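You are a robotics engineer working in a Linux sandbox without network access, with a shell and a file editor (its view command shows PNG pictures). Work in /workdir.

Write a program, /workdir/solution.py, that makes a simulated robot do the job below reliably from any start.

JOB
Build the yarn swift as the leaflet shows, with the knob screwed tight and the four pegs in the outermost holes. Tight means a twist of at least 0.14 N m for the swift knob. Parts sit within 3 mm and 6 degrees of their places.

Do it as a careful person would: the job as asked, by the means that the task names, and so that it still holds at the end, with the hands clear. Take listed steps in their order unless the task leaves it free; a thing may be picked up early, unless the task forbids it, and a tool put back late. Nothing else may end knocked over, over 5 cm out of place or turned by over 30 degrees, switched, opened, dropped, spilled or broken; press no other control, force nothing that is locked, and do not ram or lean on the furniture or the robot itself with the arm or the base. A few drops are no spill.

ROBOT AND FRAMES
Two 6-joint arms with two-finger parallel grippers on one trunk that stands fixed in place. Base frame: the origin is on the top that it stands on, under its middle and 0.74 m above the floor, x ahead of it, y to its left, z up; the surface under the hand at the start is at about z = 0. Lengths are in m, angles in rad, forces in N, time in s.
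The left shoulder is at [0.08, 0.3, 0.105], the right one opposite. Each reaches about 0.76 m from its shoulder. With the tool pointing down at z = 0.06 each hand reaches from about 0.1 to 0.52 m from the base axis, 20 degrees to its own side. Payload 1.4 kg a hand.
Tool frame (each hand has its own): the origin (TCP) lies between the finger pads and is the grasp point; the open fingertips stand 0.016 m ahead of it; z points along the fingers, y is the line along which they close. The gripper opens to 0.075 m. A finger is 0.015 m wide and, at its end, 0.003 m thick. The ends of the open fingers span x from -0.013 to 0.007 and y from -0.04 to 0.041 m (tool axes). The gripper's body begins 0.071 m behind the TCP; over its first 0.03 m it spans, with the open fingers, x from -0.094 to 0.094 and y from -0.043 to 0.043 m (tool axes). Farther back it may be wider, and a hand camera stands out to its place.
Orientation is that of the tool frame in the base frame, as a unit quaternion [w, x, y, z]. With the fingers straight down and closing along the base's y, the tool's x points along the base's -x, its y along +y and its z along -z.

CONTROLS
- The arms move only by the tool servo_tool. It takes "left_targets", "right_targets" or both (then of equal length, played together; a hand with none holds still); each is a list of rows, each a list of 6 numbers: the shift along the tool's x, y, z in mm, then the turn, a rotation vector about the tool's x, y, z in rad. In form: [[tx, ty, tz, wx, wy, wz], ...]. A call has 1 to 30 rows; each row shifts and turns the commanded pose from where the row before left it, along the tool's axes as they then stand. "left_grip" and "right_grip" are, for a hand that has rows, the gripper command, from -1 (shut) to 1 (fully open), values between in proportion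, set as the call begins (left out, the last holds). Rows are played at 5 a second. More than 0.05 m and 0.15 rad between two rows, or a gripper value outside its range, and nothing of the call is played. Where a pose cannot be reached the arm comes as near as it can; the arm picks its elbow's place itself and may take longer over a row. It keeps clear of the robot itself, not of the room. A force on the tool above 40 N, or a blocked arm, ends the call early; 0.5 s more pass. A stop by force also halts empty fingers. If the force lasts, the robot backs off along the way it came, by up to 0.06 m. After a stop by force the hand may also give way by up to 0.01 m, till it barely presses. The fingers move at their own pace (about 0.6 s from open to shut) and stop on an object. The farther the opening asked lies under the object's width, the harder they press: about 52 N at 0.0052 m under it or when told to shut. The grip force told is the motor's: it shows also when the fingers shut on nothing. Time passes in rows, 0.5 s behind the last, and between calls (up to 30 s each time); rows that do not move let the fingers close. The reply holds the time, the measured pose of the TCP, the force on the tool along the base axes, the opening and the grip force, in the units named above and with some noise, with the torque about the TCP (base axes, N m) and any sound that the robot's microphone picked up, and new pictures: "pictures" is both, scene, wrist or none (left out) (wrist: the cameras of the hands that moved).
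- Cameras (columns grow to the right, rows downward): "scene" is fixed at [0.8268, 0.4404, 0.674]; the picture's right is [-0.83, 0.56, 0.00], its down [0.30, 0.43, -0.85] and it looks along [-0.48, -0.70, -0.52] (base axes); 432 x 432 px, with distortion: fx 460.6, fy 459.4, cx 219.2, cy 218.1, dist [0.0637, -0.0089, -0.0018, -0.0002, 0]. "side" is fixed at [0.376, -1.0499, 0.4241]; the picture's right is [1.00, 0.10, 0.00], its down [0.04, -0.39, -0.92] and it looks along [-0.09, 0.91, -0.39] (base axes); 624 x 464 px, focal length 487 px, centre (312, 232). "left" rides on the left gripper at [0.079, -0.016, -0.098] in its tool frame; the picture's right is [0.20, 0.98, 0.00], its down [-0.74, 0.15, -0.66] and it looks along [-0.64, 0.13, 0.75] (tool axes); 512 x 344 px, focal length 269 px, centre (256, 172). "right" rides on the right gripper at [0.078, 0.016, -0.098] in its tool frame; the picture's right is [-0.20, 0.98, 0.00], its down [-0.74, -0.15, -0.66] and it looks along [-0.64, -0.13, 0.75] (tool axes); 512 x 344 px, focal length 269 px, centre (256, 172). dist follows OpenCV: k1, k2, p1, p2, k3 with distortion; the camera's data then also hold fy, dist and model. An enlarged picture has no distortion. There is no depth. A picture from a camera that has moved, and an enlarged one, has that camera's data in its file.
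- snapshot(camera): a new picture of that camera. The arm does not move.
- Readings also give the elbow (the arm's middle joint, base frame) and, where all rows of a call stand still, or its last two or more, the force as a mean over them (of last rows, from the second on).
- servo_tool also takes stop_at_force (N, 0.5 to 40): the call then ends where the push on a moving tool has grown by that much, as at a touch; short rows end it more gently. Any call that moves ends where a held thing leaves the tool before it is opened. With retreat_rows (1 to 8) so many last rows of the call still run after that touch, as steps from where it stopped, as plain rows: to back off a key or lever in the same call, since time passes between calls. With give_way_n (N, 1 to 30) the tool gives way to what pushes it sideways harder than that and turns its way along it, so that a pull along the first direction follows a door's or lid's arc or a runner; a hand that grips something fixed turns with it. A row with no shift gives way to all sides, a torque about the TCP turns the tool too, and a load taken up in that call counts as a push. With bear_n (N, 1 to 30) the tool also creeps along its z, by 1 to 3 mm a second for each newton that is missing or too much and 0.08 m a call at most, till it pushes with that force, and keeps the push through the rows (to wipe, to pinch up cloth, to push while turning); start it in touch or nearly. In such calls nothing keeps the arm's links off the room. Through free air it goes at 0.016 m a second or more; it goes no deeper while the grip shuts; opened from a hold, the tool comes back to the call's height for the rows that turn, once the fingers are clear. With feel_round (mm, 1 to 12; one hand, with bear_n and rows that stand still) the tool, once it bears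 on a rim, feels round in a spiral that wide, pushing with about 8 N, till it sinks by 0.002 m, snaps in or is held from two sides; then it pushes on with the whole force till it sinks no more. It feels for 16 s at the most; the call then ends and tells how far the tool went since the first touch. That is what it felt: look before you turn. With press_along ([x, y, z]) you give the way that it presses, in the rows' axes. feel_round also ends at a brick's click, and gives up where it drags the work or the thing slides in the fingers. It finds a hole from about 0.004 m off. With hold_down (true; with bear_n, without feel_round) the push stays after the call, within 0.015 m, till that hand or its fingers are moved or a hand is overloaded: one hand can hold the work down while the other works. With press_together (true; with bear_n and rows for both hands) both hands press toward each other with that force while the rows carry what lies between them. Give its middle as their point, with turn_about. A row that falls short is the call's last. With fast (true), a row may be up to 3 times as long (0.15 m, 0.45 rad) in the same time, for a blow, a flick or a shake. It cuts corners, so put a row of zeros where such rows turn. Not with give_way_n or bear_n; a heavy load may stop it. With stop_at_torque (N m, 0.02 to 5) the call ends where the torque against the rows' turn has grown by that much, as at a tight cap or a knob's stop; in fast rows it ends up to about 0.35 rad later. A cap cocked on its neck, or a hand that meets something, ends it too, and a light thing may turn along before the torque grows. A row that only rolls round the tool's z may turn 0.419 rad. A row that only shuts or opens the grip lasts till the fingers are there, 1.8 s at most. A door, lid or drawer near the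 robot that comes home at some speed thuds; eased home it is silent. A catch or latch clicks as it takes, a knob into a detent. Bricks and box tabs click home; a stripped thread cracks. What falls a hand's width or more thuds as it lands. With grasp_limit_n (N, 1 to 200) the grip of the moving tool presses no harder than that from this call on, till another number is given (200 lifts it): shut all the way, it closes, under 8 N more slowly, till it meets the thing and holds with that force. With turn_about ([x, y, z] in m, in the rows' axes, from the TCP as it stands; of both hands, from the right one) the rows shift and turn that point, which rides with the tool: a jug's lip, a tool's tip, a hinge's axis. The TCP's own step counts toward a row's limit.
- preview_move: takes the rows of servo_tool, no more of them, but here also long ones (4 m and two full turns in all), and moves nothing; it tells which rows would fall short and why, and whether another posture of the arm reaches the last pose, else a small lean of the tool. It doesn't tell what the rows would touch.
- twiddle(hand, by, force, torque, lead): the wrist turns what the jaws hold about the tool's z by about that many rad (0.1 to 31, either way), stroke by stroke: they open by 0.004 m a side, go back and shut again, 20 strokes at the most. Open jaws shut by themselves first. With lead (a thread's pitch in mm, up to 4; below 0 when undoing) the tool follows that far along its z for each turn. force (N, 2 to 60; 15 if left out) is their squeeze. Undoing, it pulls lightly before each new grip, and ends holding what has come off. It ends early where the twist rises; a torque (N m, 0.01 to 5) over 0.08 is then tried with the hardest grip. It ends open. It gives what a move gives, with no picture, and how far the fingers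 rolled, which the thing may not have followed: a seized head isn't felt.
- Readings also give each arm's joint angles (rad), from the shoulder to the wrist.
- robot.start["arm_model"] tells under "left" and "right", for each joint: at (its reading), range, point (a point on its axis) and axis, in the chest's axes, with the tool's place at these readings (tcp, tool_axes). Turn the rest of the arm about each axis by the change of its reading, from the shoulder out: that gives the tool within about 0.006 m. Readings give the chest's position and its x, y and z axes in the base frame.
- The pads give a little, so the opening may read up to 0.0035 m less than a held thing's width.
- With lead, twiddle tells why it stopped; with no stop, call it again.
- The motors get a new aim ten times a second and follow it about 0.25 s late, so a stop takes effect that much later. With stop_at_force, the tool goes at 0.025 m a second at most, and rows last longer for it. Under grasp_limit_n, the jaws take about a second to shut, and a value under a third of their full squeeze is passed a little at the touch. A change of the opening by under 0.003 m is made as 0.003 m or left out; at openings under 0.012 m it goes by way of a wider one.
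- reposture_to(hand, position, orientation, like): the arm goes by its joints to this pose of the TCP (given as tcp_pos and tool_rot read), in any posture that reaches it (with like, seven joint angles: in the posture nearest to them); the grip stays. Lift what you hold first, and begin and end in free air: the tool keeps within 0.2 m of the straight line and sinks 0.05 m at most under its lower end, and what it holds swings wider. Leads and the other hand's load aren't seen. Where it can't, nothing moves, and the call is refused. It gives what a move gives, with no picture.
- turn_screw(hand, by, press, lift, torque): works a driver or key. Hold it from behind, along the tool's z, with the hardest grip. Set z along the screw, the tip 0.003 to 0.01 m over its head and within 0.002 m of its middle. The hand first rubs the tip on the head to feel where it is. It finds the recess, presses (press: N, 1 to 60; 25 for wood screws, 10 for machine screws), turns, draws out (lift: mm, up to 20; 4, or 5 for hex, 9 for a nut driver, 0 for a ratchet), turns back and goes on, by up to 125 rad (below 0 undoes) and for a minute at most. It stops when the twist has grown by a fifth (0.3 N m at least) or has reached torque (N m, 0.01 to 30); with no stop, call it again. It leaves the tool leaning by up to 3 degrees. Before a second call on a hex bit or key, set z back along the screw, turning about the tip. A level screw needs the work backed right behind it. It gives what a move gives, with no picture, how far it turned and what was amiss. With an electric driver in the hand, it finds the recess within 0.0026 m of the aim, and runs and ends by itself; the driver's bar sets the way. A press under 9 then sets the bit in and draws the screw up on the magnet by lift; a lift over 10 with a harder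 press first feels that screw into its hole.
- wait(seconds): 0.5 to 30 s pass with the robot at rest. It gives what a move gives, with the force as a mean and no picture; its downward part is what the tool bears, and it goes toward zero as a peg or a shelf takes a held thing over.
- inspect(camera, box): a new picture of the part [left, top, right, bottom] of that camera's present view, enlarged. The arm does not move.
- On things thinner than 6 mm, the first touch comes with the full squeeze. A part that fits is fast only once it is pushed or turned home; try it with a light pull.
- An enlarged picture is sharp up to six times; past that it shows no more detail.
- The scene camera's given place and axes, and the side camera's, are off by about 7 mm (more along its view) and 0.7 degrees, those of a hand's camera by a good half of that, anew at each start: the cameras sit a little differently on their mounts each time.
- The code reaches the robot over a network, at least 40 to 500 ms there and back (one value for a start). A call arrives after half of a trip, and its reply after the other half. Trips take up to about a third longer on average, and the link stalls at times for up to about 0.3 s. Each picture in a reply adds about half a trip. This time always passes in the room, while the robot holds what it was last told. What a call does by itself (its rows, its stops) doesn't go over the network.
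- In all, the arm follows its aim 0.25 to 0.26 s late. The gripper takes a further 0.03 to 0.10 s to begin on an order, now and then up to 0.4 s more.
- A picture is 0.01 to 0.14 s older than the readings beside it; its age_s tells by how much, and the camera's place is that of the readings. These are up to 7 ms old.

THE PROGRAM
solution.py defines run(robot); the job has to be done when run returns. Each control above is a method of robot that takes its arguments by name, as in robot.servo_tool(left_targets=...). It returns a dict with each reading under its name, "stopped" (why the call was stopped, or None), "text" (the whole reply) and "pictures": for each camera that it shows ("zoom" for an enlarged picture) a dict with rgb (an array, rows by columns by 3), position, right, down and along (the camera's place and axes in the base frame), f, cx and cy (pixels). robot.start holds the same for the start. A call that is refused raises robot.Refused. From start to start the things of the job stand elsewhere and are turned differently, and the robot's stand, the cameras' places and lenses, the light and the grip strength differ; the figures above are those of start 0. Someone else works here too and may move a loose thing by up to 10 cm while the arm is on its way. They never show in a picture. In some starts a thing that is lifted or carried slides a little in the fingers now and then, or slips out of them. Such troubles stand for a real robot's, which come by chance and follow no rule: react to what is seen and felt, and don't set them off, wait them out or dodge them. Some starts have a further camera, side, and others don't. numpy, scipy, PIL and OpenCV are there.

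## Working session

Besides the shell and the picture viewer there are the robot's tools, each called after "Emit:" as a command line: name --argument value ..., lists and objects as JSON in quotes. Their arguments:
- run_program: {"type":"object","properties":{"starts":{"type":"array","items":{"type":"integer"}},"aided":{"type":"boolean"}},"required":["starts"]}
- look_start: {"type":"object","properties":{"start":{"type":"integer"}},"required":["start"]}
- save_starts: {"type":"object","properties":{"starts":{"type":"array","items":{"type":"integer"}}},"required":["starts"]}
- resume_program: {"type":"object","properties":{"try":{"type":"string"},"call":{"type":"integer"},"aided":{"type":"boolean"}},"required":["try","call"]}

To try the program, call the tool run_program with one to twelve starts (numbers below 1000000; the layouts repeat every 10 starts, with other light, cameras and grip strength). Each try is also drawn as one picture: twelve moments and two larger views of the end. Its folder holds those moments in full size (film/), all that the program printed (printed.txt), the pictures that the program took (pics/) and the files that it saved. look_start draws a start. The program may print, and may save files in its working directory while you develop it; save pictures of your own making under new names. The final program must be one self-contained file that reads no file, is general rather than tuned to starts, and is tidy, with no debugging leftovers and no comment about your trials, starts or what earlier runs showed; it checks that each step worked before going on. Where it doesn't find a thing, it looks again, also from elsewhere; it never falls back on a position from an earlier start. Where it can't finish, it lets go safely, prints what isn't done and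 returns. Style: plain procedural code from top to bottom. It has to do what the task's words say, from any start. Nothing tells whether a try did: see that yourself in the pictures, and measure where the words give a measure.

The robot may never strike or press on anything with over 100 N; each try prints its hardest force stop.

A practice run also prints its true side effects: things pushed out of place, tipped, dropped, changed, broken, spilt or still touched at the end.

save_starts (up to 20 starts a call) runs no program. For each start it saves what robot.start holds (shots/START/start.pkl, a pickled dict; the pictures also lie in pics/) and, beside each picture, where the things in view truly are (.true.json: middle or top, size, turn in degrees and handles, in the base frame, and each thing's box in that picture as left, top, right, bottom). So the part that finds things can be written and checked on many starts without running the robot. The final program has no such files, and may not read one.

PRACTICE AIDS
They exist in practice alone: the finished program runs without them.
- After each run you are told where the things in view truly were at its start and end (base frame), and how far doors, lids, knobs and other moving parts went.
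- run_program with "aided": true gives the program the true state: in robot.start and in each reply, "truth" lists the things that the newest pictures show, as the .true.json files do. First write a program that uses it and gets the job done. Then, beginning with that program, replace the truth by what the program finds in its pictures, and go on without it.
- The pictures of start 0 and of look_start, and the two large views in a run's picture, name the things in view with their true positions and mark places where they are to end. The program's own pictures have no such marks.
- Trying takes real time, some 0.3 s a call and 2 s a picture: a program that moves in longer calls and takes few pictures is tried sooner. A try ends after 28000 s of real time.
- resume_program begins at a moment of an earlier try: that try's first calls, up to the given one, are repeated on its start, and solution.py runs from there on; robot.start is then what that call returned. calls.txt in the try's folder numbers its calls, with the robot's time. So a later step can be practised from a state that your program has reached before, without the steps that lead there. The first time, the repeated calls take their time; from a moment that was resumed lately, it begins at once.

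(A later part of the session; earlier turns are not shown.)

```bash
cd /workdir && cat src/b_shapes.py src/c_edges.py
```

```text
# ---------------------------------------------------------------- the shapes of the kit and the fingers (in mm)

# What things are made of, and how that looks beside the mat: log red/green, log green/blue, log brightness.
MAT, RED, YELLOW, PALE, WHITE, GLOSSY, PURPLE, TABLE, FINGER = range(9)
LOOKS = np.array([[0, 0, 0], [0.43, 0.32, -0.2], [0.22, 0.32, 0.1], [0.14, 0.27, 0.05], [0, 0, 0.35], [0, 0, 0.3],
                  [0.25, -0.35, -0.3], [0.23, 0.29, -0.1], [0, 0, -0.9]])


def solid(low, high, stuff):
    """The convex body between two rings of corners: its planes, and points along its edges."""
    count = len(low)
    corners = np.vstack([low, high]) * MM
    ring, after = np.arange(count), (np.arange(count) + 1) % count
    faces = [corners[[i, j, count + j, count + i]] for i, j in zip(ring, after)] + [corners[:count], corners[count:]]
    middle = corners.mean(0)
    normals = unit(np.array([np.cross(face, np.roll(face, -1, 0)).sum(0) for face in faces]))
    centres = np.array([face.mean(0) for face in faces])
    normals *= np.sign(np.sum(normals * (centres - middle), 1))[:, None]
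    edges = []
    for i, j in zip(ring, after):
        for a, b, left, right in ((j, count + j, i, j), (i, j, i, count), (count + i, count + j, i, count + 1)):
            along = corners[b] - corners[a]
            pieces = int(np.linalg.norm(along) / (4 * MM)) + 1
            for share in (np.arange(pieces) + 0.5) / pieces:
                edges.append(np.r_[corners[a] + share * along, along / pieces, normals[left], normals[right], count > 8])
    return dict(normals=normals, offsets=np.sum(normals * centres, 1), middle=middle, stuff=stuff, corners=corners,
                radius=np.linalg.norm(corners - middle, axis=1).max(), edges=np.array(edges))


def slab(outline, width, stuff, y=0.0):
    """An outline of x and z, drawn out along y."""
    return solid(*[[(x, y + side * width / 2, z) for x, z in outline] for side in (-1, 1)], stuff)


def block(x0, x1, z0, z1, width, stuff, y=0.0):
    return slab([(x0, z0), (x1, z0), (x1, z1), (x0, z1)], width, stuff, y)


def circle(radius, z, count=24):
    angles = np.arange(count) * 2 * np.pi / count
    return np.c_[radius * np.cos(angles), radius * np.sin(angles), np.full(count, float(z))]


def lathe(profile, stuff):
    """A turned body from pairs of radius and height."""
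    return [solid(circle(*low), circle(*high), stuff) for low, high in zip(profile, profile[1:]) if high[1] > low[1]]


def bar(length, width, height, notch, notch_up, stuff):
    """A bar with a half-lap notch in its middle and a bevel at each end."""
    def level(z):
        return z if notch_up else height - z
    end, gap = length / 2, notch / 2
    outline = [(gap, 0), (end, 0), (end, height - 3), (end - 3, height), (gap, height)]
    halves = [slab([(side * x, level(z)) for x, z in outline], width, stuff) for side in (-1, 1)]
    return halves + [block(-gap, gap, level(0), level(height / 2 - 0.2), width, stuff)]


def shape(solids, holes=()):
    """Solids and holes (x, z, radius), with all their edge points in one table."""
    spokes = circle(1, 0, 12)
    rims = [np.c_[(spokes * radius + [x, 0, z]) * MM, np.cross(UP, spokes) * radius * MM / 2,
                  np.tile(UP, (12, 1)), -spokes, np.full(12, 2)] for x, z, radius in holes]
    table = np.vstack([body['edges'] for body in solids] + rims)
    corners = np.vstack([body['corners'] for body in solids])
    return dict(solids=solids, point=table[:, :3], tangent=table[:, 3:6], left=table[:, 6:9], right=table[:, 9:12],
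                round=table[:, 12] == 1, rim=table[:, 12] == 2, size=np.ptp(corners, axis=0), stuff=solids[0]['stuff'])


def finger(side):
    levels = [(16, -5.1, 6.1, 2.9), (-9, -25, 6.8, 6.4), (-53, -45, 8, 23), (-71, -45, 8, 23)]
    rings = [[(back, 0, z), (front, 0, z), (front, side * thick, z), (back, side * thick, z)]
             for z, back, front, thick in levels]
    return shape([solid(low, high, FINGER) for low, high in zip(rings, rings[1:])])


PEG_HOLES = [(side * x, 18, 4.9) for side in (-1, 1) for x in (110, 145, 180)]
SHAPES = {
    'foot': shape(bar(219.8, 35.75, 20, 37.3, True, RED) + lathe([(4, 10), (4, 61)], GLOSSY)),
    'cross foot': shape(bar(219.8, 35.75, 20, 37.3, False, RED), [(0, 20, 4.5)]),
    'spacer': shape(lathe([(21.9, 0), (21.9, 11.8)], WHITE), [(0, 12, 4.5)]),
    'lower arm': shape(bar(399.8, 29.85, 18, 31.4, True, YELLOW), PEG_HOLES + [(0, 8.8, 4.5)]),
    'upper arm': shape(bar(399.8, 29.85, 18, 31.4, False, YELLOW), PEG_HOLES + [(0, 18, 4.5)]),
    'knob': shape(lathe([(11, 0), (11, 5), (15.9, 7.8), (15.9, 17.5), (15, 20), (6, 23)], RED)),
    'peg': shape(lathe([(2.7, 0), (4.2, 1.5), (4.2, 16), (7.85, 16), (7.85, 73), (6.5, 78.5), (8.7, 83.6), (6.3, 90.7)], RED)
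                 + lathe([(6.3, 90.7), (6, 91.6)], GLOSSY)),
    'rack': shape([block(-107.5, 107.5, 0, 18, 34, PALE)]),
    'board': shape([block(-312.2, 312.2, 0, 8, 324.4, MAT)]
                   + [block(side * 320, side * 312.2, 0, 8.04, 340, PURPLE) for side in (-1, 1)]
                   + [block(-312.2, 312.2, 0, 8.04, 7.8, PURPLE, side * 166.1) for side in (-1, 1)]),
    'finger -': finger(-1),
    'finger +': finger(1),
}
ROUND = ('spacer', 'knob', 'peg')
MAT_TOP = 8 * MM
BOLT_TOP = 61 * MM


# ---------------------------------------------------------------- fitting shapes to the edges in a picture
# A "body" is a shape with a pose in the camera's frame.

def project(picture, points):
    return points[..., :2] / np.maximum(points[..., 2:], 1e-3) * picture['f'] + [picture['cx'], picture['cy']] - 0.5


def rays_of(picture, pixels):
    pixels = np.asarray(pixels, float)
    return np.concatenate([(pixels + 0.5 - [picture['cx'], picture['cy']]) / picture['f'], np.ones(pixels.shape[:-1] + (1,))], -1)


def in_frame(picture, pixels):
    """Which pixels lie within the picture and above the gripper's body."""
    height, width = picture['rgb'].shape[:2]
    return (pixels > 5).all(-1) & (pixels < [width - 5, 0.82 * height]).all(-1)


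def cast(bodies, rays):
    """What each ray meets first: its depth, the body's number, the stuff and the normal."""
    depth, owner = np.full(len(rays), np.inf), np.full(len(rays), -1)
    stuff, normal = np.full(len(rays), TABLE), np.zeros((len(rays), 3))
    ways = unit(rays)
    for number, (form, frame) in enumerate(bodies):
        for body in form['solids']:
            middle = place(frame, body['middle'])
            near = np.flatnonzero(np.maximum(ways @ middle, 0) ** 2 >= middle @ middle - body['radius'] ** 2)
            if not len(near):
                continue
            normals = body['normals'] @ frame[:3, :3].T
            slope = rays[near] @ normals.T
            reach = (body['offsets'] + normals @ frame[:3, 3]) / np.where(np.abs(slope) < 1e-12, 1e-12, slope)
            entering = np.where(slope < 0, reach, -np.inf)
            face, enter = entering.argmax(1), entering.max(1)
            hit = (enter < np.where(slope >= 0, reach, np.inf).min(1)) & (enter > 0) & (enter < depth[near])
            index = near[hit]
            depth[index], owner[index], stuff[index], normal[index] = enter[hit], number, body['stuff'], normals[face[hit]]
    return depth, owner, stuff, normal


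def edges_in_view(picture, bodies, up):
    """The edge points that the picture should show, each with the change of look across it."""
    found = []
    for number, (form, frame) in enumerate(bodies):
        point = place(frame, form['point'])
        left, right = form['left'] @ frame[:3, :3].T, form['right'] @ frame[:3, :3].T
        faces_left, faces_right = np.sum(left * point, 1) < 0, np.sum(right * point, 1) < 0
        crease = faces_left & faces_right & (np.sum(left * right, 1) < 0.5)
        pixel = project(picture, point)
        keep = np.where(form['rim'], np.sum(left * unit(point), 1) < -0.3, (faces_left != faces_right) | crease)
        keep &= (point[:, 2] > 0.02) & (point[:, 2] < 0.6) & in_frame(picture, pixel)
        index = np.flatnonzero(keep)
        along = project(picture, point[index] + form['tangent'][index] @ frame[:3, :3].T) - pixel[index]
        across = unit(along)[:, ::-1] * [1, -1]
        inward = project(picture, point[index] + right[index] * MM) - pixel[index]
        across[form['rim'][index] & (np.sum(across * inward, 1) < 0)] *= -1
        found.append(dict(body=np.full(len(index), number), index=index, local=form['point'][index], point=point[index],
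                          pixel=pixel[index], across=across, length=np.linalg.norm(along, axis=1), rim=form['rim'][index],
                          round=form['round'][index], left=left[index], right=right[index]))
    edges = {key: np.concatenate([entry[key] for entry in found]) for key in found[0]}
    depth = cast(bodies, edges['point'] / edges['point'][:, 2:])[0]
    edges = subset(edges, depth > edges['point'][:, 2] - 0.7 * MM)
    count = len(edges['body'])
    beside = np.vstack([edges['pixel'] - 2 * edges['across'], edges['pixel'] + 2 * edges['across']])
    depth, owner, stuff, normal = [value.reshape(2, count, *value.shape[1:]) for value in cast(bodies, rays_of(picture, beside))]
    own = owner == edges['body']
    adjoining = own & (edges['round'] | (np.maximum(np.sum(normal * edges['left'], 2), np.sum(normal * edges['right'], 2)) > 0.65))
    behind = ~adjoining & (depth > edges['point'][:, 2] - 3 * MM)
    same_face = (stuff[0] == stuff[1]) & (np.sum(normal[0] * normal[1], 1) > 0.5)
    look = LOOKS[stuff]
    look[..., 2] -= np.where(owner < 0, 0, 0.45 * (1 - np.clip(normal @ up, 0, 1)) * (stuff != FINGER))
    edges['contrast'] = np.where(edges['rim'][:, None], [0, 0, -0.9], look[1] - look[0])
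    edges['stuff'] = stuff.T
    edges['either'] = (stuff == WHITE).any(0) & (stuff == MAT).any(0)
    plain = adjoining.any(0) & (adjoining | behind).all(0) & ~same_face
    plain &= np.linalg.norm(edges['contrast'], axis=1) > 0.15
    plain &= (stuff != GLOSSY).all(0) & ((stuff != TABLE).all(0) | (stuff == RED).any(0) | (stuff == FINGER).any(0))
    return subset(edges, np.where(edges['rim'], own.all(0) & same_face, plain) & (edges['length'] > 0.2))


def subset(table, choice):
    return {key: value[choice] for key, value in table.items()}


def look_of(rgb):
    logs = np.log(rgb + 6.0)
    return np.stack([logs[..., 0] - logs[..., 1], logs[..., 1] - logs[..., 2], np.log(rgb.mean(-1) + 6.0)], -1)


def sample(image, pixels):
    pixels = pixels.astype(np.float32)
    return cv2.remap(image, pixels[..., 0], pixels[..., 1], cv2.INTER_LINEAR, borderMode=cv2.BORDER_REPLICATE)


def agreement(edges, steps):
    """How well changes of look agree with those across the edges: 1 where they are the same."""
    wanted, steps = edges['contrast'] * [1, 1, 0.45], steps * [1, 1, 0.45]
    along = np.einsum('ijk,ik->ij', steps, unit(wanted))
    along = np.where(edges['either'][:, None], np.abs(along), along)
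    aside = np.sqrt(np.maximum(np.sum(steps ** 2, 2) - along ** 2, 0))
    return (along - 0.4 * aside) / np.maximum(np.linalg.norm(wanted, axis=1), 0.12)[:, None]


def edge_scores(picture, edges, reach):
    """How well the picture shows each edge at half-pixel steps across it, and the colours there."""
    offsets = np.arange(-2 * reach - 8, 2 * reach + 9) / 2
    pixels = edges['pixel'][:, None] + offsets[:, None] * edges['across'][:, None]
    sideways = edges['across'][:, None, ::-1] * [0.8, -0.8] * ~edges['rim'][:, None, None]
    image = picture['rgb'].astype(np.float32)
    colours = sum(sample(image, pixels + k * sideways) for k in (-1, 0, 1)) / 3
    look = look_of(colours)
    return agreement(edges, look[:, 11:-5] - look[:, 5:-11]), colours


def met_under(picture, edges, moves):
    """For each move of the edges, given in the camera's frame, the length of them that the picture shows."""
    look = look_of(cv2.GaussianBlur(picture['rgb'].astype(np.float32), (0, 0), 1))
    pixels = project(picture, np.einsum('mij,pj->pmi', moves[:, :3, :3], edges['point']) + moves[:, :3, 3])
    across = 2.5 * edges['across'][:, None]
    scores = agreement(edges, sample(look, pixels + across) - sample(look, pixels - across))
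    return np.minimum(edges['length'], 8) * np.where(edges['rim'], 2, 1) @ np.clip(scores, 0, 0.7)


def match_edges(picture, edges, reach):
    """For each edge up to three places across it where the picture shows such an edge, with their scores."""
    score, colours = edge_scores(picture, edges, reach)
    peak = np.zeros_like(score)
    inner = score[:, 1:-1]
    peak[:, 1:-1] = np.where((inner > score[:, :-2]) & (inner >= score[:, 2:]) & (inner > 0.2), inner, 0)
    best = np.argsort(-peak, 1)[:, :3]
    rows = np.arange(len(score))[:, None]
    window = colours[rows[..., None], best[..., None] + 8 + np.arange(-5, 6)]
    change = unit(window[:, :, -2:].mean(2) - window[:, :, :2].mean(2))
    slope = np.maximum(np.einsum('ijkc,ijc->ijk', np.diff(window, axis=2), change), 0) ** 2
    shift = slope @ (np.arange(10) - 4.5) / np.maximum(slope.sum(2), 1e-6)
    return (best + shift) / 2 - reach, np.minimum(peak[rows, best], 1)


def best_shift(picture, edges, reach):
    """The shift in the picture at which the most edges are met."""
    score = np.clip(edge_scores(picture, edges, reach)[0], 0, 1).astype(np.float32)
    score = cv2.blur(cv2.dilate(score, np.ones((1, 7))), (5, 1))
    grid = np.mgrid[-reach:reach + 1:2, -reach:reach + 1:2].reshape(2, -1).T
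    grid = grid[np.linalg.norm(grid, axis=1) <= reach]
    column = np.rint((edges['across'] @ grid.T + reach) * 2).astype(int)
    weight = np.minimum(edges['length'], 6) * np.where(edges['rim'], 2, 1)
    total = weight @ np.take_along_axis(score, column, 1)
    return grid[np.argmax(total * (1 - 0.1 * np.sum(grid ** 2, 1) / reach ** 2))]
```

```bash
cd /workdir && cat src/d_scene.py src/f_find.py; cat dev/t22.py; cat dev/wrap.py; cat mk.sh; cat dev/sm.py
```

```text
# ---------------------------------------------------------------- the scene: what is where
# Each thing has a pose on another thing (or in the room), the pose that was expected, and the doubt about that.

FIXED = six(0, 0, 0, 0, 0, 0)
LYING = six(1.2, 1.2, 0, 0, 0, 0.6)
ROUGH = six(8, 8, 0, 0, 0, 3)
READ = six(3, 3, 3, 0.7, 0.7, 0.7)
GRIPPED = six(2, 0.7, 2, 0.7, 2, 1)
SLIDES = np.array([pose(turn([0, angle * DEG, 0]), [x * MM, 0, z * MM])
                   for x, z, angle in product(np.arange(-12, 13, 1.5), np.arange(-4.5, 13, 1.5), range(-20, 21, 2))])


def thing(kind, frame, doubt, on=None):
    return SimpleNamespace(kind=kind, pose=frame, expected=frame, doubt=doubt, on=on, seen=0.0, support=1.0)


def lying(kind, frame, doubt=LYING):
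    """A thing that rests in the room, in any attitude; the doubt is given along the room's axes."""
    return thing(kind, frame, np.sqrt(np.kron(np.eye(2), frame[:3, :3].T ** 2) @ doubt ** 2))


def chain(scene, name):
    """The thing's name, and the names of all that it rests on."""
    return [name] + chain(scene, scene[name].on) if name else []


def where(scene, name):
    return where(scene, scene[name].on) @ scene[name].pose if name else np.eye(4)


def frames_in_camera(scene):
    room = inverse(where(scene, 'camera'))
    return {name: room @ where(scene, name) for name in scene}


def scene_edges(scene, picture, fingers):
    """The edges in view, with their thing's name: those of the fingers, or those that no finger adjoins."""
    frames = frames_in_camera(scene)
    names = [name for name in scene if scene[name].kind]
    edges = edges_in_view(picture, [(SHAPES[scene[name].kind], frames[name]) for name in names], where(scene, 'camera')[2, :3])
    edges['name'] = np.array(names)[edges['body']]
    at_finger = edges['stuff'] == FINGER
    if fingers:
        edges['contrast'] = np.sign(edges['contrast'][:, 2:]) * [0.1, 0.2, 1.0]
        return subset(edges, ~at_finger.all(1) & (edges['local'][:, 2] > -50 * MM))
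    return subset(edges, ~at_finger.any(1))


def fit(scene, picture, reaches, fingers=False):
    """A copy of the scene, moved within its doubts till its edges meet those in the picture."""
    scene = {name: copy(item) for name, item in scene.items()}
    for reach in reaches:
        edges = scene_edges(scene, picture, fingers)
        if not len(edges['name']):
            break
        offsets, scores = match_edges(picture, edges, reach)
        own = {name: edges['name'] == name for name in scene}
        rides = {name: sum(own[other] for other in scene if name in chain(scene, other)) - (name in chain(scene, 'camera'))
                 for name in scene if scene[name].doubt.any()}
        free = [name for name in rides if np.any(rides[name]) or name == 'hand']
        stiffness = 1 / np.maximum(np.concatenate([scene[name].doubt for name in free]), 1e-7) ** 2
        for scale in np.geomspace(reach / 1.5, reach / 6, 4):
            frames = frames_in_camera(scene)
            point = np.zeros_like(edges['point'])
            for name in scene:
                point[own[name]] = place(frames[name], edges['local'][own[name]])
            misses = offsets - np.sum((project(picture, point) - edges['pixel']) * edges['across'], 1)[:, None]
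            trust = scores / (1 + (misses / scale) ** 2) ** 2
            best = np.arange(len(trust)), trust.argmax(1)
            weight = trust[best] * np.minimum(edges['length'], 6) / 6 / max(scale, 1.2) ** 2
            pull = np.c_[edges['across'], -np.sum(edges['across'] * point[:, :2], 1) / point[:, 2]] * picture['f'] / point[:, 2:]
            slopes = np.hstack([np.c_[pull @ frames[name][:3, :3], np.cross(point - frames[name][:3, 3], pull) @ frames[name][:3, :3]]
                                * rides[name][:, None] for name in free])
            back = np.concatenate([step_between(scene[name].pose, scene[name].expected) for name in free])
            steps = np.linalg.solve(slopes.T @ (slopes * weight[:, None]) + np.diag(stiffness),
                                    slopes.T @ (weight * misses[best]) + stiffness * back)
            for name, step in zip(free, steps.reshape(-1, 6)):
                scene[name].pose = nudge(scene[name].pose, step)
    return scene


def judge(scene, picture):
    """Notes for each thing, with all that is on it, how much edge should show, how much does, and that share in its
    worst direction. Edges in deep shade or behind the robot do not count. Returns the length met less that missed."""
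    edges = scene_edges(scene, picture, False)
    met = np.zeros(len(edges['name']), bool)
    if len(met):
        offsets, scores = match_edges(picture, edges, 3)
        met = ((np.abs(offsets) < 1.3) & (scores > 0)).any(1)
        light = picture['rgb'].max(2)
        beside = edges['pixel'][:, None] + edges['across'][:, None] * [[-3], [3]]
        counts = met | (sample(light, beside).max(1) > 0.42 * np.percentile(light, 90))
        edges, met = subset(edges, counts), met[counts]
    frames = frames_in_camera(scene)
    for name, item in scene.items():
        choice = np.isin(edges['name'], [other for other in scene if name in chain(scene, other)])
        own = subset(edges, choice)
        pull = np.c_[own['across'], -np.sum(own['across'] * own['point'][:, :2], 1) / own['point'][:, 2]]
        pull = unit(pull @ frames[name][:3, :2]) * np.sqrt(own['length'])[:, None]
        found = pull[met[choice]]
        item.shown, item.met = np.sum(pull ** 2), np.sum(found ** 2)
        item.seen = np.linalg.eigvalsh(pull.T @ pull)[0]
        item.support = eigh(found.T @ found + 2 * np.eye(2), pull.T @ pull + 3 * np.eye(2), eigvals_only=True)[0]
    return edges['length'] @ np.where(met, 1, -1)


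def shifted_camera(scene, picture, reach):
    """A copy of the scene with the hand turned about its camera so that the most edges in the room are met."""
    edges = scene_edges(scene, picture, False)
    edges = subset(edges, np.array(['hand' not in chain(scene, name) for name in edges['name']], bool))
    across, down = best_shift(picture, edges, reach) / picture['f'] if len(edges['name']) else (0, 0)
    hand = copy(scene['hand'])
    hand.pose = nudge(where(scene, 'camera'), [0, 0, 0, down, -across, 0]) @ inverse(scene['camera'].pose)
    return {**scene, 'hand': hand}


def slid_load(scene, picture, name):
    """Copies of the scene with the held part slid between the fingers to where most of its edges are met."""
    edges, camera = scene_edges(scene, picture, False), scene['camera'].pose
    edges = subset(edges, edges['name'] == name)
    slides = SLIDES[SLIDES[:, 0, 0] == 1] if scene[name].kind in ROUND else SLIDES
    if not len(edges['name']):
        return []
    met = met_under(picture, edges, inverse(camera) @ slides @ camera) * (1 - 10 * np.linalg.norm(slides[:, :3, 3], axis=1) * (scene[name].kind == 'peg'))
    return [{**scene, name: thing(scene[name].kind, slide @ scene[name].pose, GRIPPED, 'hand')} for slide in slides[np.argsort(met)[-4:]]]


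def refit_pushed(scene, picture):
    """The scene, or a better fit in which the things in the room that are poorly met have been pushed a little."""
    pushed = [name for name, item in scene.items() if item.on is None and name not in ('hand', 'board')
              and item.shown > 100 and item.met < 0.65 * item.shown]
    if not pushed:
        return scene
    fitted = fit({**scene, **{name: lying(scene[name].kind, scene[name].pose, ROUGH) for name in pushed}}, picture, (16, 10, 5, 3))
    for name in pushed:
        fitted[name].doubt = scene[name].doubt
    return fitted if judge(fitted, picture) > judge(scene, picture) + 100 else scene


def follow_picture(scene, picture, held):
    """The best of several fits: from the expected view, from a shifted one, with things pushed and the held part slid."""
    fits = [fit(scene, picture, (10, 5, 3))]
    shifted = shifted_camera(scene, picture, 24)
    if np.linalg.norm(step_between(shifted['hand'].pose, scene['hand'].pose)[3:]) * picture['f'] > 5:
        fits.append(fit(shifted, picture, (10, 5, 3)))
    best = refit_pushed(max(fits, key=lambda fitted: judge(fitted, picture)), picture)
    if held and best[held].support < (0.3 if scene[held].kind in ('knob', 'peg') else 0.7):
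        fits = [best] + [fit(slid, picture, (5, 3)) for slid in slid_load(best, picture, held)]
        for fitted in fits[1:]:
            judge(fitted, picture)
        best = max(fits, key=lambda fitted: fitted[held].met / (fitted[held].shown + 50) + 0.1 * (fitted is fits[0]))
    return best


# ---------------------------------------------------------------- finding the board and the parts
# Pictures are redrawn as seen from straight above, on a grid of cells in a given frame.

def from_above(image, picture, camera, frame, xs, ys, height):
    """The image's values on a level grid; not numbers where the picture does not reach."""
    points = place(inverse(camera) @ frame, np.stack([*np.meshgrid(xs, ys), np.full((len(ys), len(xs)), height)], -1))
    slope = points[..., :2] / np.maximum(points[..., 2:], 1e-3)
    spread = np.minimum(np.sum(slope ** 2, -1, keepdims=True), 2)
    k1, k2 = picture.get('dist', (0, 0))[:2]
    pixels = slope * (1 + k1 * spread + k2 * spread ** 2) * picture['f'] + [picture['cx'], picture['cy']] - 0.5
    values = sample(image.astype(np.float32), np.clip(pixels, -9, 9999))
    values[(pixels < 0).any(-1) | (pixels > image.shape[1::-1]).any(-1)] = np.nan
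    return values


def stencil(length, width, yaw, cell, reach):
    """How far each cell of a square lies outside a turned rectangle, along it and across it."""
    x, y = np.meshgrid(*[np.arange(-int(reach / cell), int(reach / cell) + 1) * cell] * 2)
    return np.abs(x * np.cos(yaw) + y * np.sin(yaw)) - length / 2, np.abs(y * np.cos(yaw) - x * np.sin(yaw)) - width / 2


def mean_over(image, mask):
    return cv2.filter2D(image, -1, (mask / mask.sum()).astype(np.float32), borderType=cv2.BORDER_CONSTANT)


def purple_of(picture):
    """The thin purple lines in a picture."""
    look = look_of(cv2.GaussianBlur(picture['rgb'], (0, 0), 0.7).astype(np.float32))
    purple = (look[..., 0] - look[..., 1] > 0.25) & (look[..., 1] < -0.08) & (look[..., 0] > -0.05)
    return purple & (look[..., 0] + look[..., 1] < 0.25)


def board_in(pictures):
    """The board's rough pose from its purple binding, or None."""
    cell, (length, width, _) = 8 * MM, SHAPES['board']['size']
    xs, ys = np.arange(-0.4, 1.0, cell), np.arange(-1.0, 1.0, cell)
    shown = np.zeros((len(ys), len(xs)), np.float32)
    for picture in pictures:
        purple = cv2.dilate(purple_of(picture).astype(np.uint8), np.ones((3, 3)))
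        shown = np.fmax(shown, from_above(purple, picture, camera_pose(picture), np.eye(4), xs, ys, MAT_TOP))
    near = cv2.GaussianBlur(cv2.dilate(shown, np.ones((3, 3))), (0, 0), 1)
    found = []
    for yaw in np.arange(0, 180, 2) * DEG:
        outside = np.maximum(*stencil(length - cell, width - cell, yaw, cell, 0.38))
        score = mean_over(near, np.abs(outside) < cell / 2) - 2 * mean_over(near, outside < -5 * cell)
        row, column = np.unravel_index(score.argmax(), score.shape)
        found.append((score.max(), xs[column], ys[row], yaw))
    score, x, y, yaw = max(found)
    return flat(x, y, 0, yaw) if score > 0.3 else None


def fit_mount(scene, pictures):
    """Where the camera sits on the hand, from the outline of the fingers against a bright background."""
    picture = {**pictures[0], 'rgb': np.sort([picture['rgb'] for picture in pictures], 0)[-2]}
    hand = {name: copy(scene[name]) for name in ('hand', 'camera', 'finger -', 'finger +')}
    given, hand['camera'].doubt = hand['camera'].pose, six(4, 4, 6, 0.45, 0.45, 0.45)
    edges = scene_edges(hand, picture, True)
    score = cv2.dilate(np.clip(edge_scores(picture, edges, 40)[0], 0, 1), np.ones((1, 5)))
    shifts = np.array(list(product(range(-10, 11), range(-10, 11), range(-16, 17, 2)))) * MM
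    offsets = np.sum((project(picture, edges['point'] - shifts[:, None]) - edges['pixel']) * edges['across'], 2)
    met = score[np.arange(len(score)), np.rint(2 * np.clip(offsets + 40, 0, 80)).astype(int)] @ edges['length']
    hand['camera'].pose = given @ flat(*shifts[met.argmax()])
    return fit(hand, picture, (8, 6, 4, 3), fingers=True)['camera'].pose


def fit_board(job, views):
    """The board's pose and the joints' bias at which the binding lies on the board's outline in all views."""
    rays = []
    for view in views:
        pixels = np.argwhere(purple_of(view.picture))[:, ::-1]
        pixels = pixels[in_frame(view.picture, pixels)]
        rays.append(rays_of(view.picture, pixels[::len(pixels) // 300 + 1]))
    rough, half = job.scene['board'].pose, SHAPES['board']['size'][:2] / 2 - 3 * MM

    def misses(values):
        board, found = rough @ flat(values[0], values[1], 0, values[2]), [values / np.repeat([0.05, 0.02], [3, 6])]
        for view, ways in zip(views, rays):
            camera = inverse(board) @ tool_at(job.arm, view.joints + values[3:]) @ job.scene['camera'].pose
            ways = ways @ camera[:3, :3].T
            reach = (camera[2, 3] - 6 * MM) / np.maximum(-ways[:, 2], 0.1)
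            found.append(np.max(np.abs(camera[:2, 3] + ways[:, :2] * reach[:, None]) - half, 1) / (0.02 * reach))
        return np.concatenate(found)

    values = np.zeros(9)
    for scale in (6, 2, 1):
        values = least_squares(misses, values, loss='cauchy', f_scale=scale, x_scale=0.01, max_nfev=15).x
    return rough @ flat(values[0], values[1], 0, values[2]), values[3:]


def covered(scene, picture):
    """The pixels that known things, the fingers and the gripper's body take up."""
    height, width = picture['rgb'].shape[:2]
    mask, frames = np.zeros((height, width), np.uint8), frames_in_camera(scene)
    for name, item in scene.items():
        for body in SHAPES[item.kind]['solids'] if item.kind not in (None, 'board') else []:
            corners = place(frames[name], body['corners'])
            outline = np.clip(project(picture, corners[corners[:, 2] > 0.01]), -9999, 9999)
            if len(outline) > 2:
                cv2.fillConvexPoly(mask, cv2.convexHull(outline.astype(np.int32)), 1)
    pixels = np.stack(np.meshgrid(np.arange(width), np.arange(height)), -1)
    return (cv2.dilate(mask, np.ones((7, 7))) > 0) | ~in_frame(picture, pixels)


def seen_from(scene, view):
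    """The scene with the hand and its fingers as they were for an earlier picture."""
    return {**scene, **view.hand}


def likeness(scene, view, stuff):
    """How much each pixel looks like that stuff, from 0 to 1; not numbers where known things hide the mat."""
    scene, picture = seen_from(scene, view), view.picture
    look = look_of(cv2.GaussianBlur(picture['rgb'], (0, 0), 0.8).astype(np.float32))
    hidden = covered(scene, picture)
    grey = ~hidden & (np.abs(look[..., :2]) < 0.2).all(-1)
    if grey.any():
        look -= np.median(look[grey], 0)
    wood = np.clip((look[..., 1] - 0.08) / 0.12, 0, 1)
    red = np.clip((look[..., 0] - 0.55 * look[..., 1] - 0.11) / 0.08, 0, 1)
    white = np.clip(0.4 + look[..., 2] / 0.6, 0, 1)
    like = red * wood if stuff == RED else white * (1 - wood) if stuff == WHITE else wood * (1 - red)
    return np.where(hidden, np.nan, like)


def candidates(scene, views, kind, attitude):
    """The likeliest poses of a part of that kind, in an attitude that is given with its height over the mat."""
    cell, form, board = 3 * MM, SHAPES[kind], scene['board'].pose
    corners = place(attitude, form['point'])
    (length, width, _), low = np.ptp(corners, axis=0), corners.min(0)
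    half = SHAPES['board']['size'][:2] / 2
    xs, ys = [np.arange(-side - 0.06, side + 0.06, cell) for side in half]
    layers = np.array([from_above(likeness(scene, view, form['stuff']), view.picture, where(seen_from(scene, view), 'camera'),
                                  board, xs, ys, MAT_TOP + low[2] + 10 * MM) for view in views])
    known = np.isfinite(layers).sum(0)
    like = np.where(known > 0, np.nansum(layers, 0) / np.maximum(known, 1), 0.4).astype(np.float32)
    like[(np.abs(ys)[:, None] > half[1] - 6 * MM) | (np.abs(xs) > half[0] - 6 * MM)] = 0.4
    yaws = np.arange(0, np.pi, 10 * MM / length) if length > 1.5 * width else [0.0]
    scores = []
    for yaw in yaws:
        along, across = stencil(length, width, yaw, cell, length / 2 + 0.025)
        outside = np.maximum(along, across) if len(yaws) > 1 else np.hypot(along + length / 2, across + width / 2) - width / 2
        inside, around = outside < -2 * MM, (outside > 4 * MM) & (outside < 16 * MM)
        ends = np.abs(along) < 16 * MM
        against = around * (1 + 3 * ends) + 100 * (kind == 'spacer') * (outside < 4 * MM - width / 2)
        scores.append(mean_over(like, inside * (1 + 3 * ends)) - mean_over(like, against))
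    score, best = np.max(scores, 0), np.argmax(scores, 0)
    peaks = np.argwhere((score == cv2.dilate(score, np.ones((13, 13)))) & (score > max(0.08, 0.5 * score.max())))
    centring = flat(-low[0] - length / 2, -low[1] - width / 2, MAT_TOP) @ attitude
    return [board @ flat(xs[column], ys[row], 0, yaws[best[row, column]]) @ centring
            for row, column in sorted(peaks, key=lambda peak: -score[tuple(peak)])[:4]]


def weigh(scene, views, name, item):
    """Fits a thing from a rough pose to the three views that show it best.

    Returns the share of its edge that they show, the length met less that missed, and the fitted things."""
    scene = {**scene, name: item}
    riders = [other for other in scene if name in chain(scene, other)]

    def in_sight(view):
        edges = scene_edges(seen_from(scene, view), view.picture, False)
        return edges['length'][np.isin(edges['name'], riders)].sum()

    best = sorted(views, key=in_sight)[-3:]
    for view in best:
        fitted = fit(seen_from(scene, view), view.picture, (12, 6, 3))
        scene.update({other: fitted[other] for other in riders})
        scene[name].expected = scene[name].pose if item.on is None else item.expected
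    met = shown = 0
    for view in best:
        fitted = fit(seen_from(scene, view), view.picture, (6, 3))
        judge(fitted, view.picture)
        met, shown = met + fitted[name].met, shown + fitted[name].shown
    return SimpleNamespace(share=met / (shown + 20), gain=2 * met - shown, things={other: scene[other] for other in riders})


def find_part(scene, views, name, kind):
    """Puts a loose part into the scene where the views show it best; returns whether they do."""
    twin = {'foot': 'cross foot', 'cross foot': 'foot', 'lower arm': 'upper arm', 'upper arm': 'lower arm'}.get(kind)
    best = 0.6
    for frame in candidates(scene, views, kind, np.eye(4)):
        found = weigh(scene, views, name, lying(kind, frame, ROUGH))
        frame = found.things[name].pose
        if found.share > best and (not twin or found.gain > weigh(scene, views, name, lying(twin, frame, ROUGH)).gain):
            best, item = found.share, lying(kind, frame)
        if best > 0.8:
            break
    if best > 0.6:
        scene[name] = item
    return best > 0.6


def find_seated(scene, views, name, item):
    """Puts a part into the scene if the views show it at that seat; returns whether they do."""
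    found = weigh(scene, views, name, item)
    if found.share > 0.55:
        scene.update(found.things)
    return found.share > 0.55


def feet_turned(scene, angle):
    """The scene with the feet turned under the arms, so that these lie at that angle to them."""
    foot, arm = scene['foot'].pose, scene['lower arm']
    turned = foot @ flat(0, 0, 0, yaw_of(arm.pose) - angle)
    return {**scene, 'foot': lying('foot', turned), 'lower arm': thing(arm.kind, inverse(turned) @ foot @ arm.pose, arm.doubt, 'foot')}


def find_swift(scene, views, swift):
    """Puts what is built so far into the scene, where it was or where the views show it better."""
    foot, arm = swift['foot'].pose, swift.get('lower arm')
    top = arm.pose if arm else np.eye(4)
    best = weigh({**scene, **swift}, views, 'foot', lying('foot', foot, ROUGH))
    if best.share < 0.7:
        for frame in candidates(scene, views, 'lower arm' if arm else 'foot', flat(0, 0, top[2, 3])):
            yaw = yaw_of(foot) + wrap(yaw_of(frame) - yaw_of(foot @ top), np.pi if arm and 'upper arm' not in swift else np.pi / 2)
            found = weigh({**scene, **swift}, views, 'foot', lying('foot', flat(*frame[:2, 3], MAT_TOP, yaw), ROUGH))
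            best = max(best, found, key=lambda found: found.gain)
    scene.update(best.things)
    if arm:
        sights = [(fit(seen_from(scene, view), view.picture, (10, 5, 3)), view.picture) for view in views[1:3] + views[-3:-1]]
        angle = max(np.arange(-45, 45, 1.5) * DEG, key=lambda angle: sum(judge(feet_turned(sight, angle), picture) for sight, picture in sights))
        scene.update(feet_turned(scene, angle))
    if not find_seated(scene, views, 'foot', lying('foot', scene['foot'].pose)):
        raise Setback('the swift is not to be seen')

import sys, pickle, glob; sys.path.insert(0,'/workdir/dev')
from ov import *
st, LOG, calls = pickle.load(open('runs/032_start12/log.pkl','rb')); arm=arm_of(st,'right')
L=LOG[106]
job=SimpleNamespace(arm=arm,scene=L['scene'],**L['extra'])
job.width=0.037
print(job.bias*1000, job.usual_bias*1000)
for b in (job.bias, job.usual_bias):
    job.bias=b
    first=job.joints+job.bias
    print(tool_at(arm,first)[:3,3], first, joint_room(job,first))
    up=rise_from(job,first,0.2)
    for j in up:
        T=tool_at(arm,j); P=place(T,hand_points(job.width)); d=distances(job,P)
        print((T[:3,3]*1000).round(), round(joint_room(job,j),2), round(d.min()*1000,1), (hand_points(job.width)[d.argmin()]*1000).round(), (P[d.argmin()]*1000).round())
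print(arm.limits, arm.base)


# ---- development logging
import pickle as _pk, traceback as _tb, sys as _sys, time as _time
_LOG = []; _TXT = []; _N = [0]
np.set_printoptions(precision=2, suppress=True, linewidth=220)
def _say(*a): _TXT.append(' '.join(str(x) for x in a))
def _stack():
    f = _sys._getframe(2); out = []
    while f and f.f_code.co_name != '_real_run' and len(out) < 9:
        n = f.f_code.co_name
        if n not in ('run', 'wrapped', '<module>'): out.append(n)
        if n == 'run': break
        f = f.f_back
    return '<'.join(out[:3])
_look = look
def look(job, *a, **k):
    before = job.scene['hand'].pose
    try: return _look(job, *a, **k)
    finally:
        r = job.reply; sc = {n: copy(i) for n, i in job.scene.items()}
        f = _sys._getframe(1).f_locals
        m = miss_of(job, f['base'], f['seat']) / six(1,1,1,1,1,1) if job.held and 'seat' in f and 'base' in f else ''
        if isinstance(m, str) and 'grip' in f and 'name' in f and f['name'] in sc: m = 'g' + str(step_between(where(sc, f['name']) @ f['grip'], sc['hand'].pose) / six(1,1,1,1,1,1))
        _LOG.append(dict(picture=r['pictures'].get(job.hand), scene=sc, truth=r.get('truth'), tag=_stack(), call=_N[0], held=job.held, bias=job.bias, joints=job.joints, command=job.command, sag=job.sag.copy(), extra={k: copy(v) for k, v in vars(job).items() if k not in ('robot', 'arm', 'scene', 'reply', 'views')}))
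        low = {n: (round(i.seen), round(float(i.support), 2)) for n, i in sc.items() if i.kind and i.seen > 10 and i.support < 0.6}
        _say(f'#{len(_LOG)-1} c{_N[0]} {_stack()} [{job.held}] w{job.width*1000:.1f} F{np.array(r[job.hand+"_ft_force"]).round(0)}', m, f"try{f['tries']}" if 'tries' in f else '', low or '')
_print = print
def print(*a): _say('PRINT', *a); _print(*a)
_SURV = []
_look_around = look_around
def look_around(job):
    v = _look_around(job); _SURV.append(dict(views=v, scene={n: copy(i) for n, i in job.scene.items()}, call=_N[0], truth=job.reply.get('truth'))); _say('SURVEY c', _N[0], 'bias', (job.usual_bias*1000).round()); return v
_weigh = weigh
def weigh(scene, views, name, item):
    out = _weigh(scene, views, name, item); _say(f'      weigh {name} as {item.kind}: {out.share*100:.0f}% {out.gain:.0f} at', (out.things[name].pose[:3, 3] * 1000).round(), round(yaw_of(out.things[name].pose)/DEG,1)); return out
_survey = survey
def survey(job):
    t = _time.process_time(); _survey(job); _say('SURVEYED', f'{_time.process_time() - t:.0f}s', [(n, i.on) for n, i in job.scene.items() if n not in HAND], 'askew', arms_askew(job) / DEG if fitted(job, 'upper arm') else '')
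_MOVES = []
_follow = follow
def follow(job, path, free=True, **options):
    before = job.joints + job.bias; c0 = job.command; j0 = job.joints
    _follow(job, path, free, **options)
    _MOVES.append(dict(path=np.array([before] + list(path)), free=free, c0=c0, j0=j0, command=job.command, joints=job.joints, bias=job.bias, held=job.held, tag=_stack(), call=_N[0]))
class _R:
    def __init__(s, r): s.r = r; s.start = r.start; s.Refused = r.Refused; s.calls = []
    def __getattr__(s, n):
        def call(**k):
            out = getattr(s.r, n)(**k); _N[0] += 1
            s.calls.append((n, k, {a: b for a, b in out.items() if a not in ('pictures',)}))
            if 'screw_knob' in _stack() and 'regrip' not in _stack() and 'look' not in _stack(): _say('   torque', out['right_torque'][2], out['right_ft_force'][2])
            if out.get('stopped'): _say('   STOP', n, out['stopped'])
            extra = [l for l in out['text'].split('\n') if l.strip() and not l.startswith(('left', 'right', 'chest', 'clock', 'stops so', 'stopped in')) and 'picture' not in l]
            if extra: _say('   TEXT', n, extra)
            return out
        return call
_real_run = run
def run(robot):
    r = _R(robot)
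    try: _real_run(r)
    except Exception: _say(_tb.format_exc()); print(_tb.format_exc().strip().split("\n")[-1])
    _pk.dump((robot.start, _LOG, r.calls), open('log.pkl', 'wb')); _pk.dump(_SURV, open('surv.pkl', 'wb')); _pk.dump(_MOVES, open('moves.pkl', 'wb')); open('log.txt', 'w').write('\n'.join(_TXT) + '\n')
#!/bin/bash
cd /workdir; cat src/*.py > solution.py; [ "$1" = final ] || cat dev/wrap.py >> solution.py; python -m py_compile solution.py
"""python dev/sm.py RUNPREFIX : a compact summary of the logs"""
import sys, glob, re, collections
for d in sorted(glob.glob(f'/workdir/runs/{sys.argv[1]}*')):
    try: L=open(d+'/log.txt').read().split('\n')
    except OSError: print(d,'no log'); continue
    steps=[]; tor=[]
    for l in L:
        m=re.match(r'#(\d+) c(\d+) (\S+) \[(.*?)\]',l)
        if m:
            k=m.group(3).split('<')[0]
            k={'aim_at':'a','dip_into':'d','lower':'l','regrip_knob':'r','align_arms':'ALIGN'}.get(k)
            if m.group(3).startswith('carry_to'): steps.append([m.group(4).replace(' ','')[:6]+'#'+m.group(1),collections.Counter()])
            if k and steps: steps[-1][1][k]+=1
        elif l.startswith('PRINT') or 'STOP' in l and 'torque grew' not in l or l.startswith('   TEXT'): steps.append(['<<'+l.strip()[:110]+'>>',collections.Counter()])
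        elif l.startswith('SURVEYED'): steps.append(['S'+l.split()[1]+('(%.1f)'%float(l.split()[-1]) if l.split()[-1]!='askew' else ''),collections.Counter()])
        elif l.startswith('   torque'): tor.append(float(l.split()[1]))
    F=max(max(abs(float(v)) for v in m.split()) for m in re.findall(r' F\[([^\]]*)\]',"\n".join(L)))
    print(d.split('/')[-1],' '.join(n+''.join(f' {k}{v}' for k,v in c.items())+';' for n,c in steps),'Fmax',F,'T',[t for t in tor if t>0.05][-4:])
```

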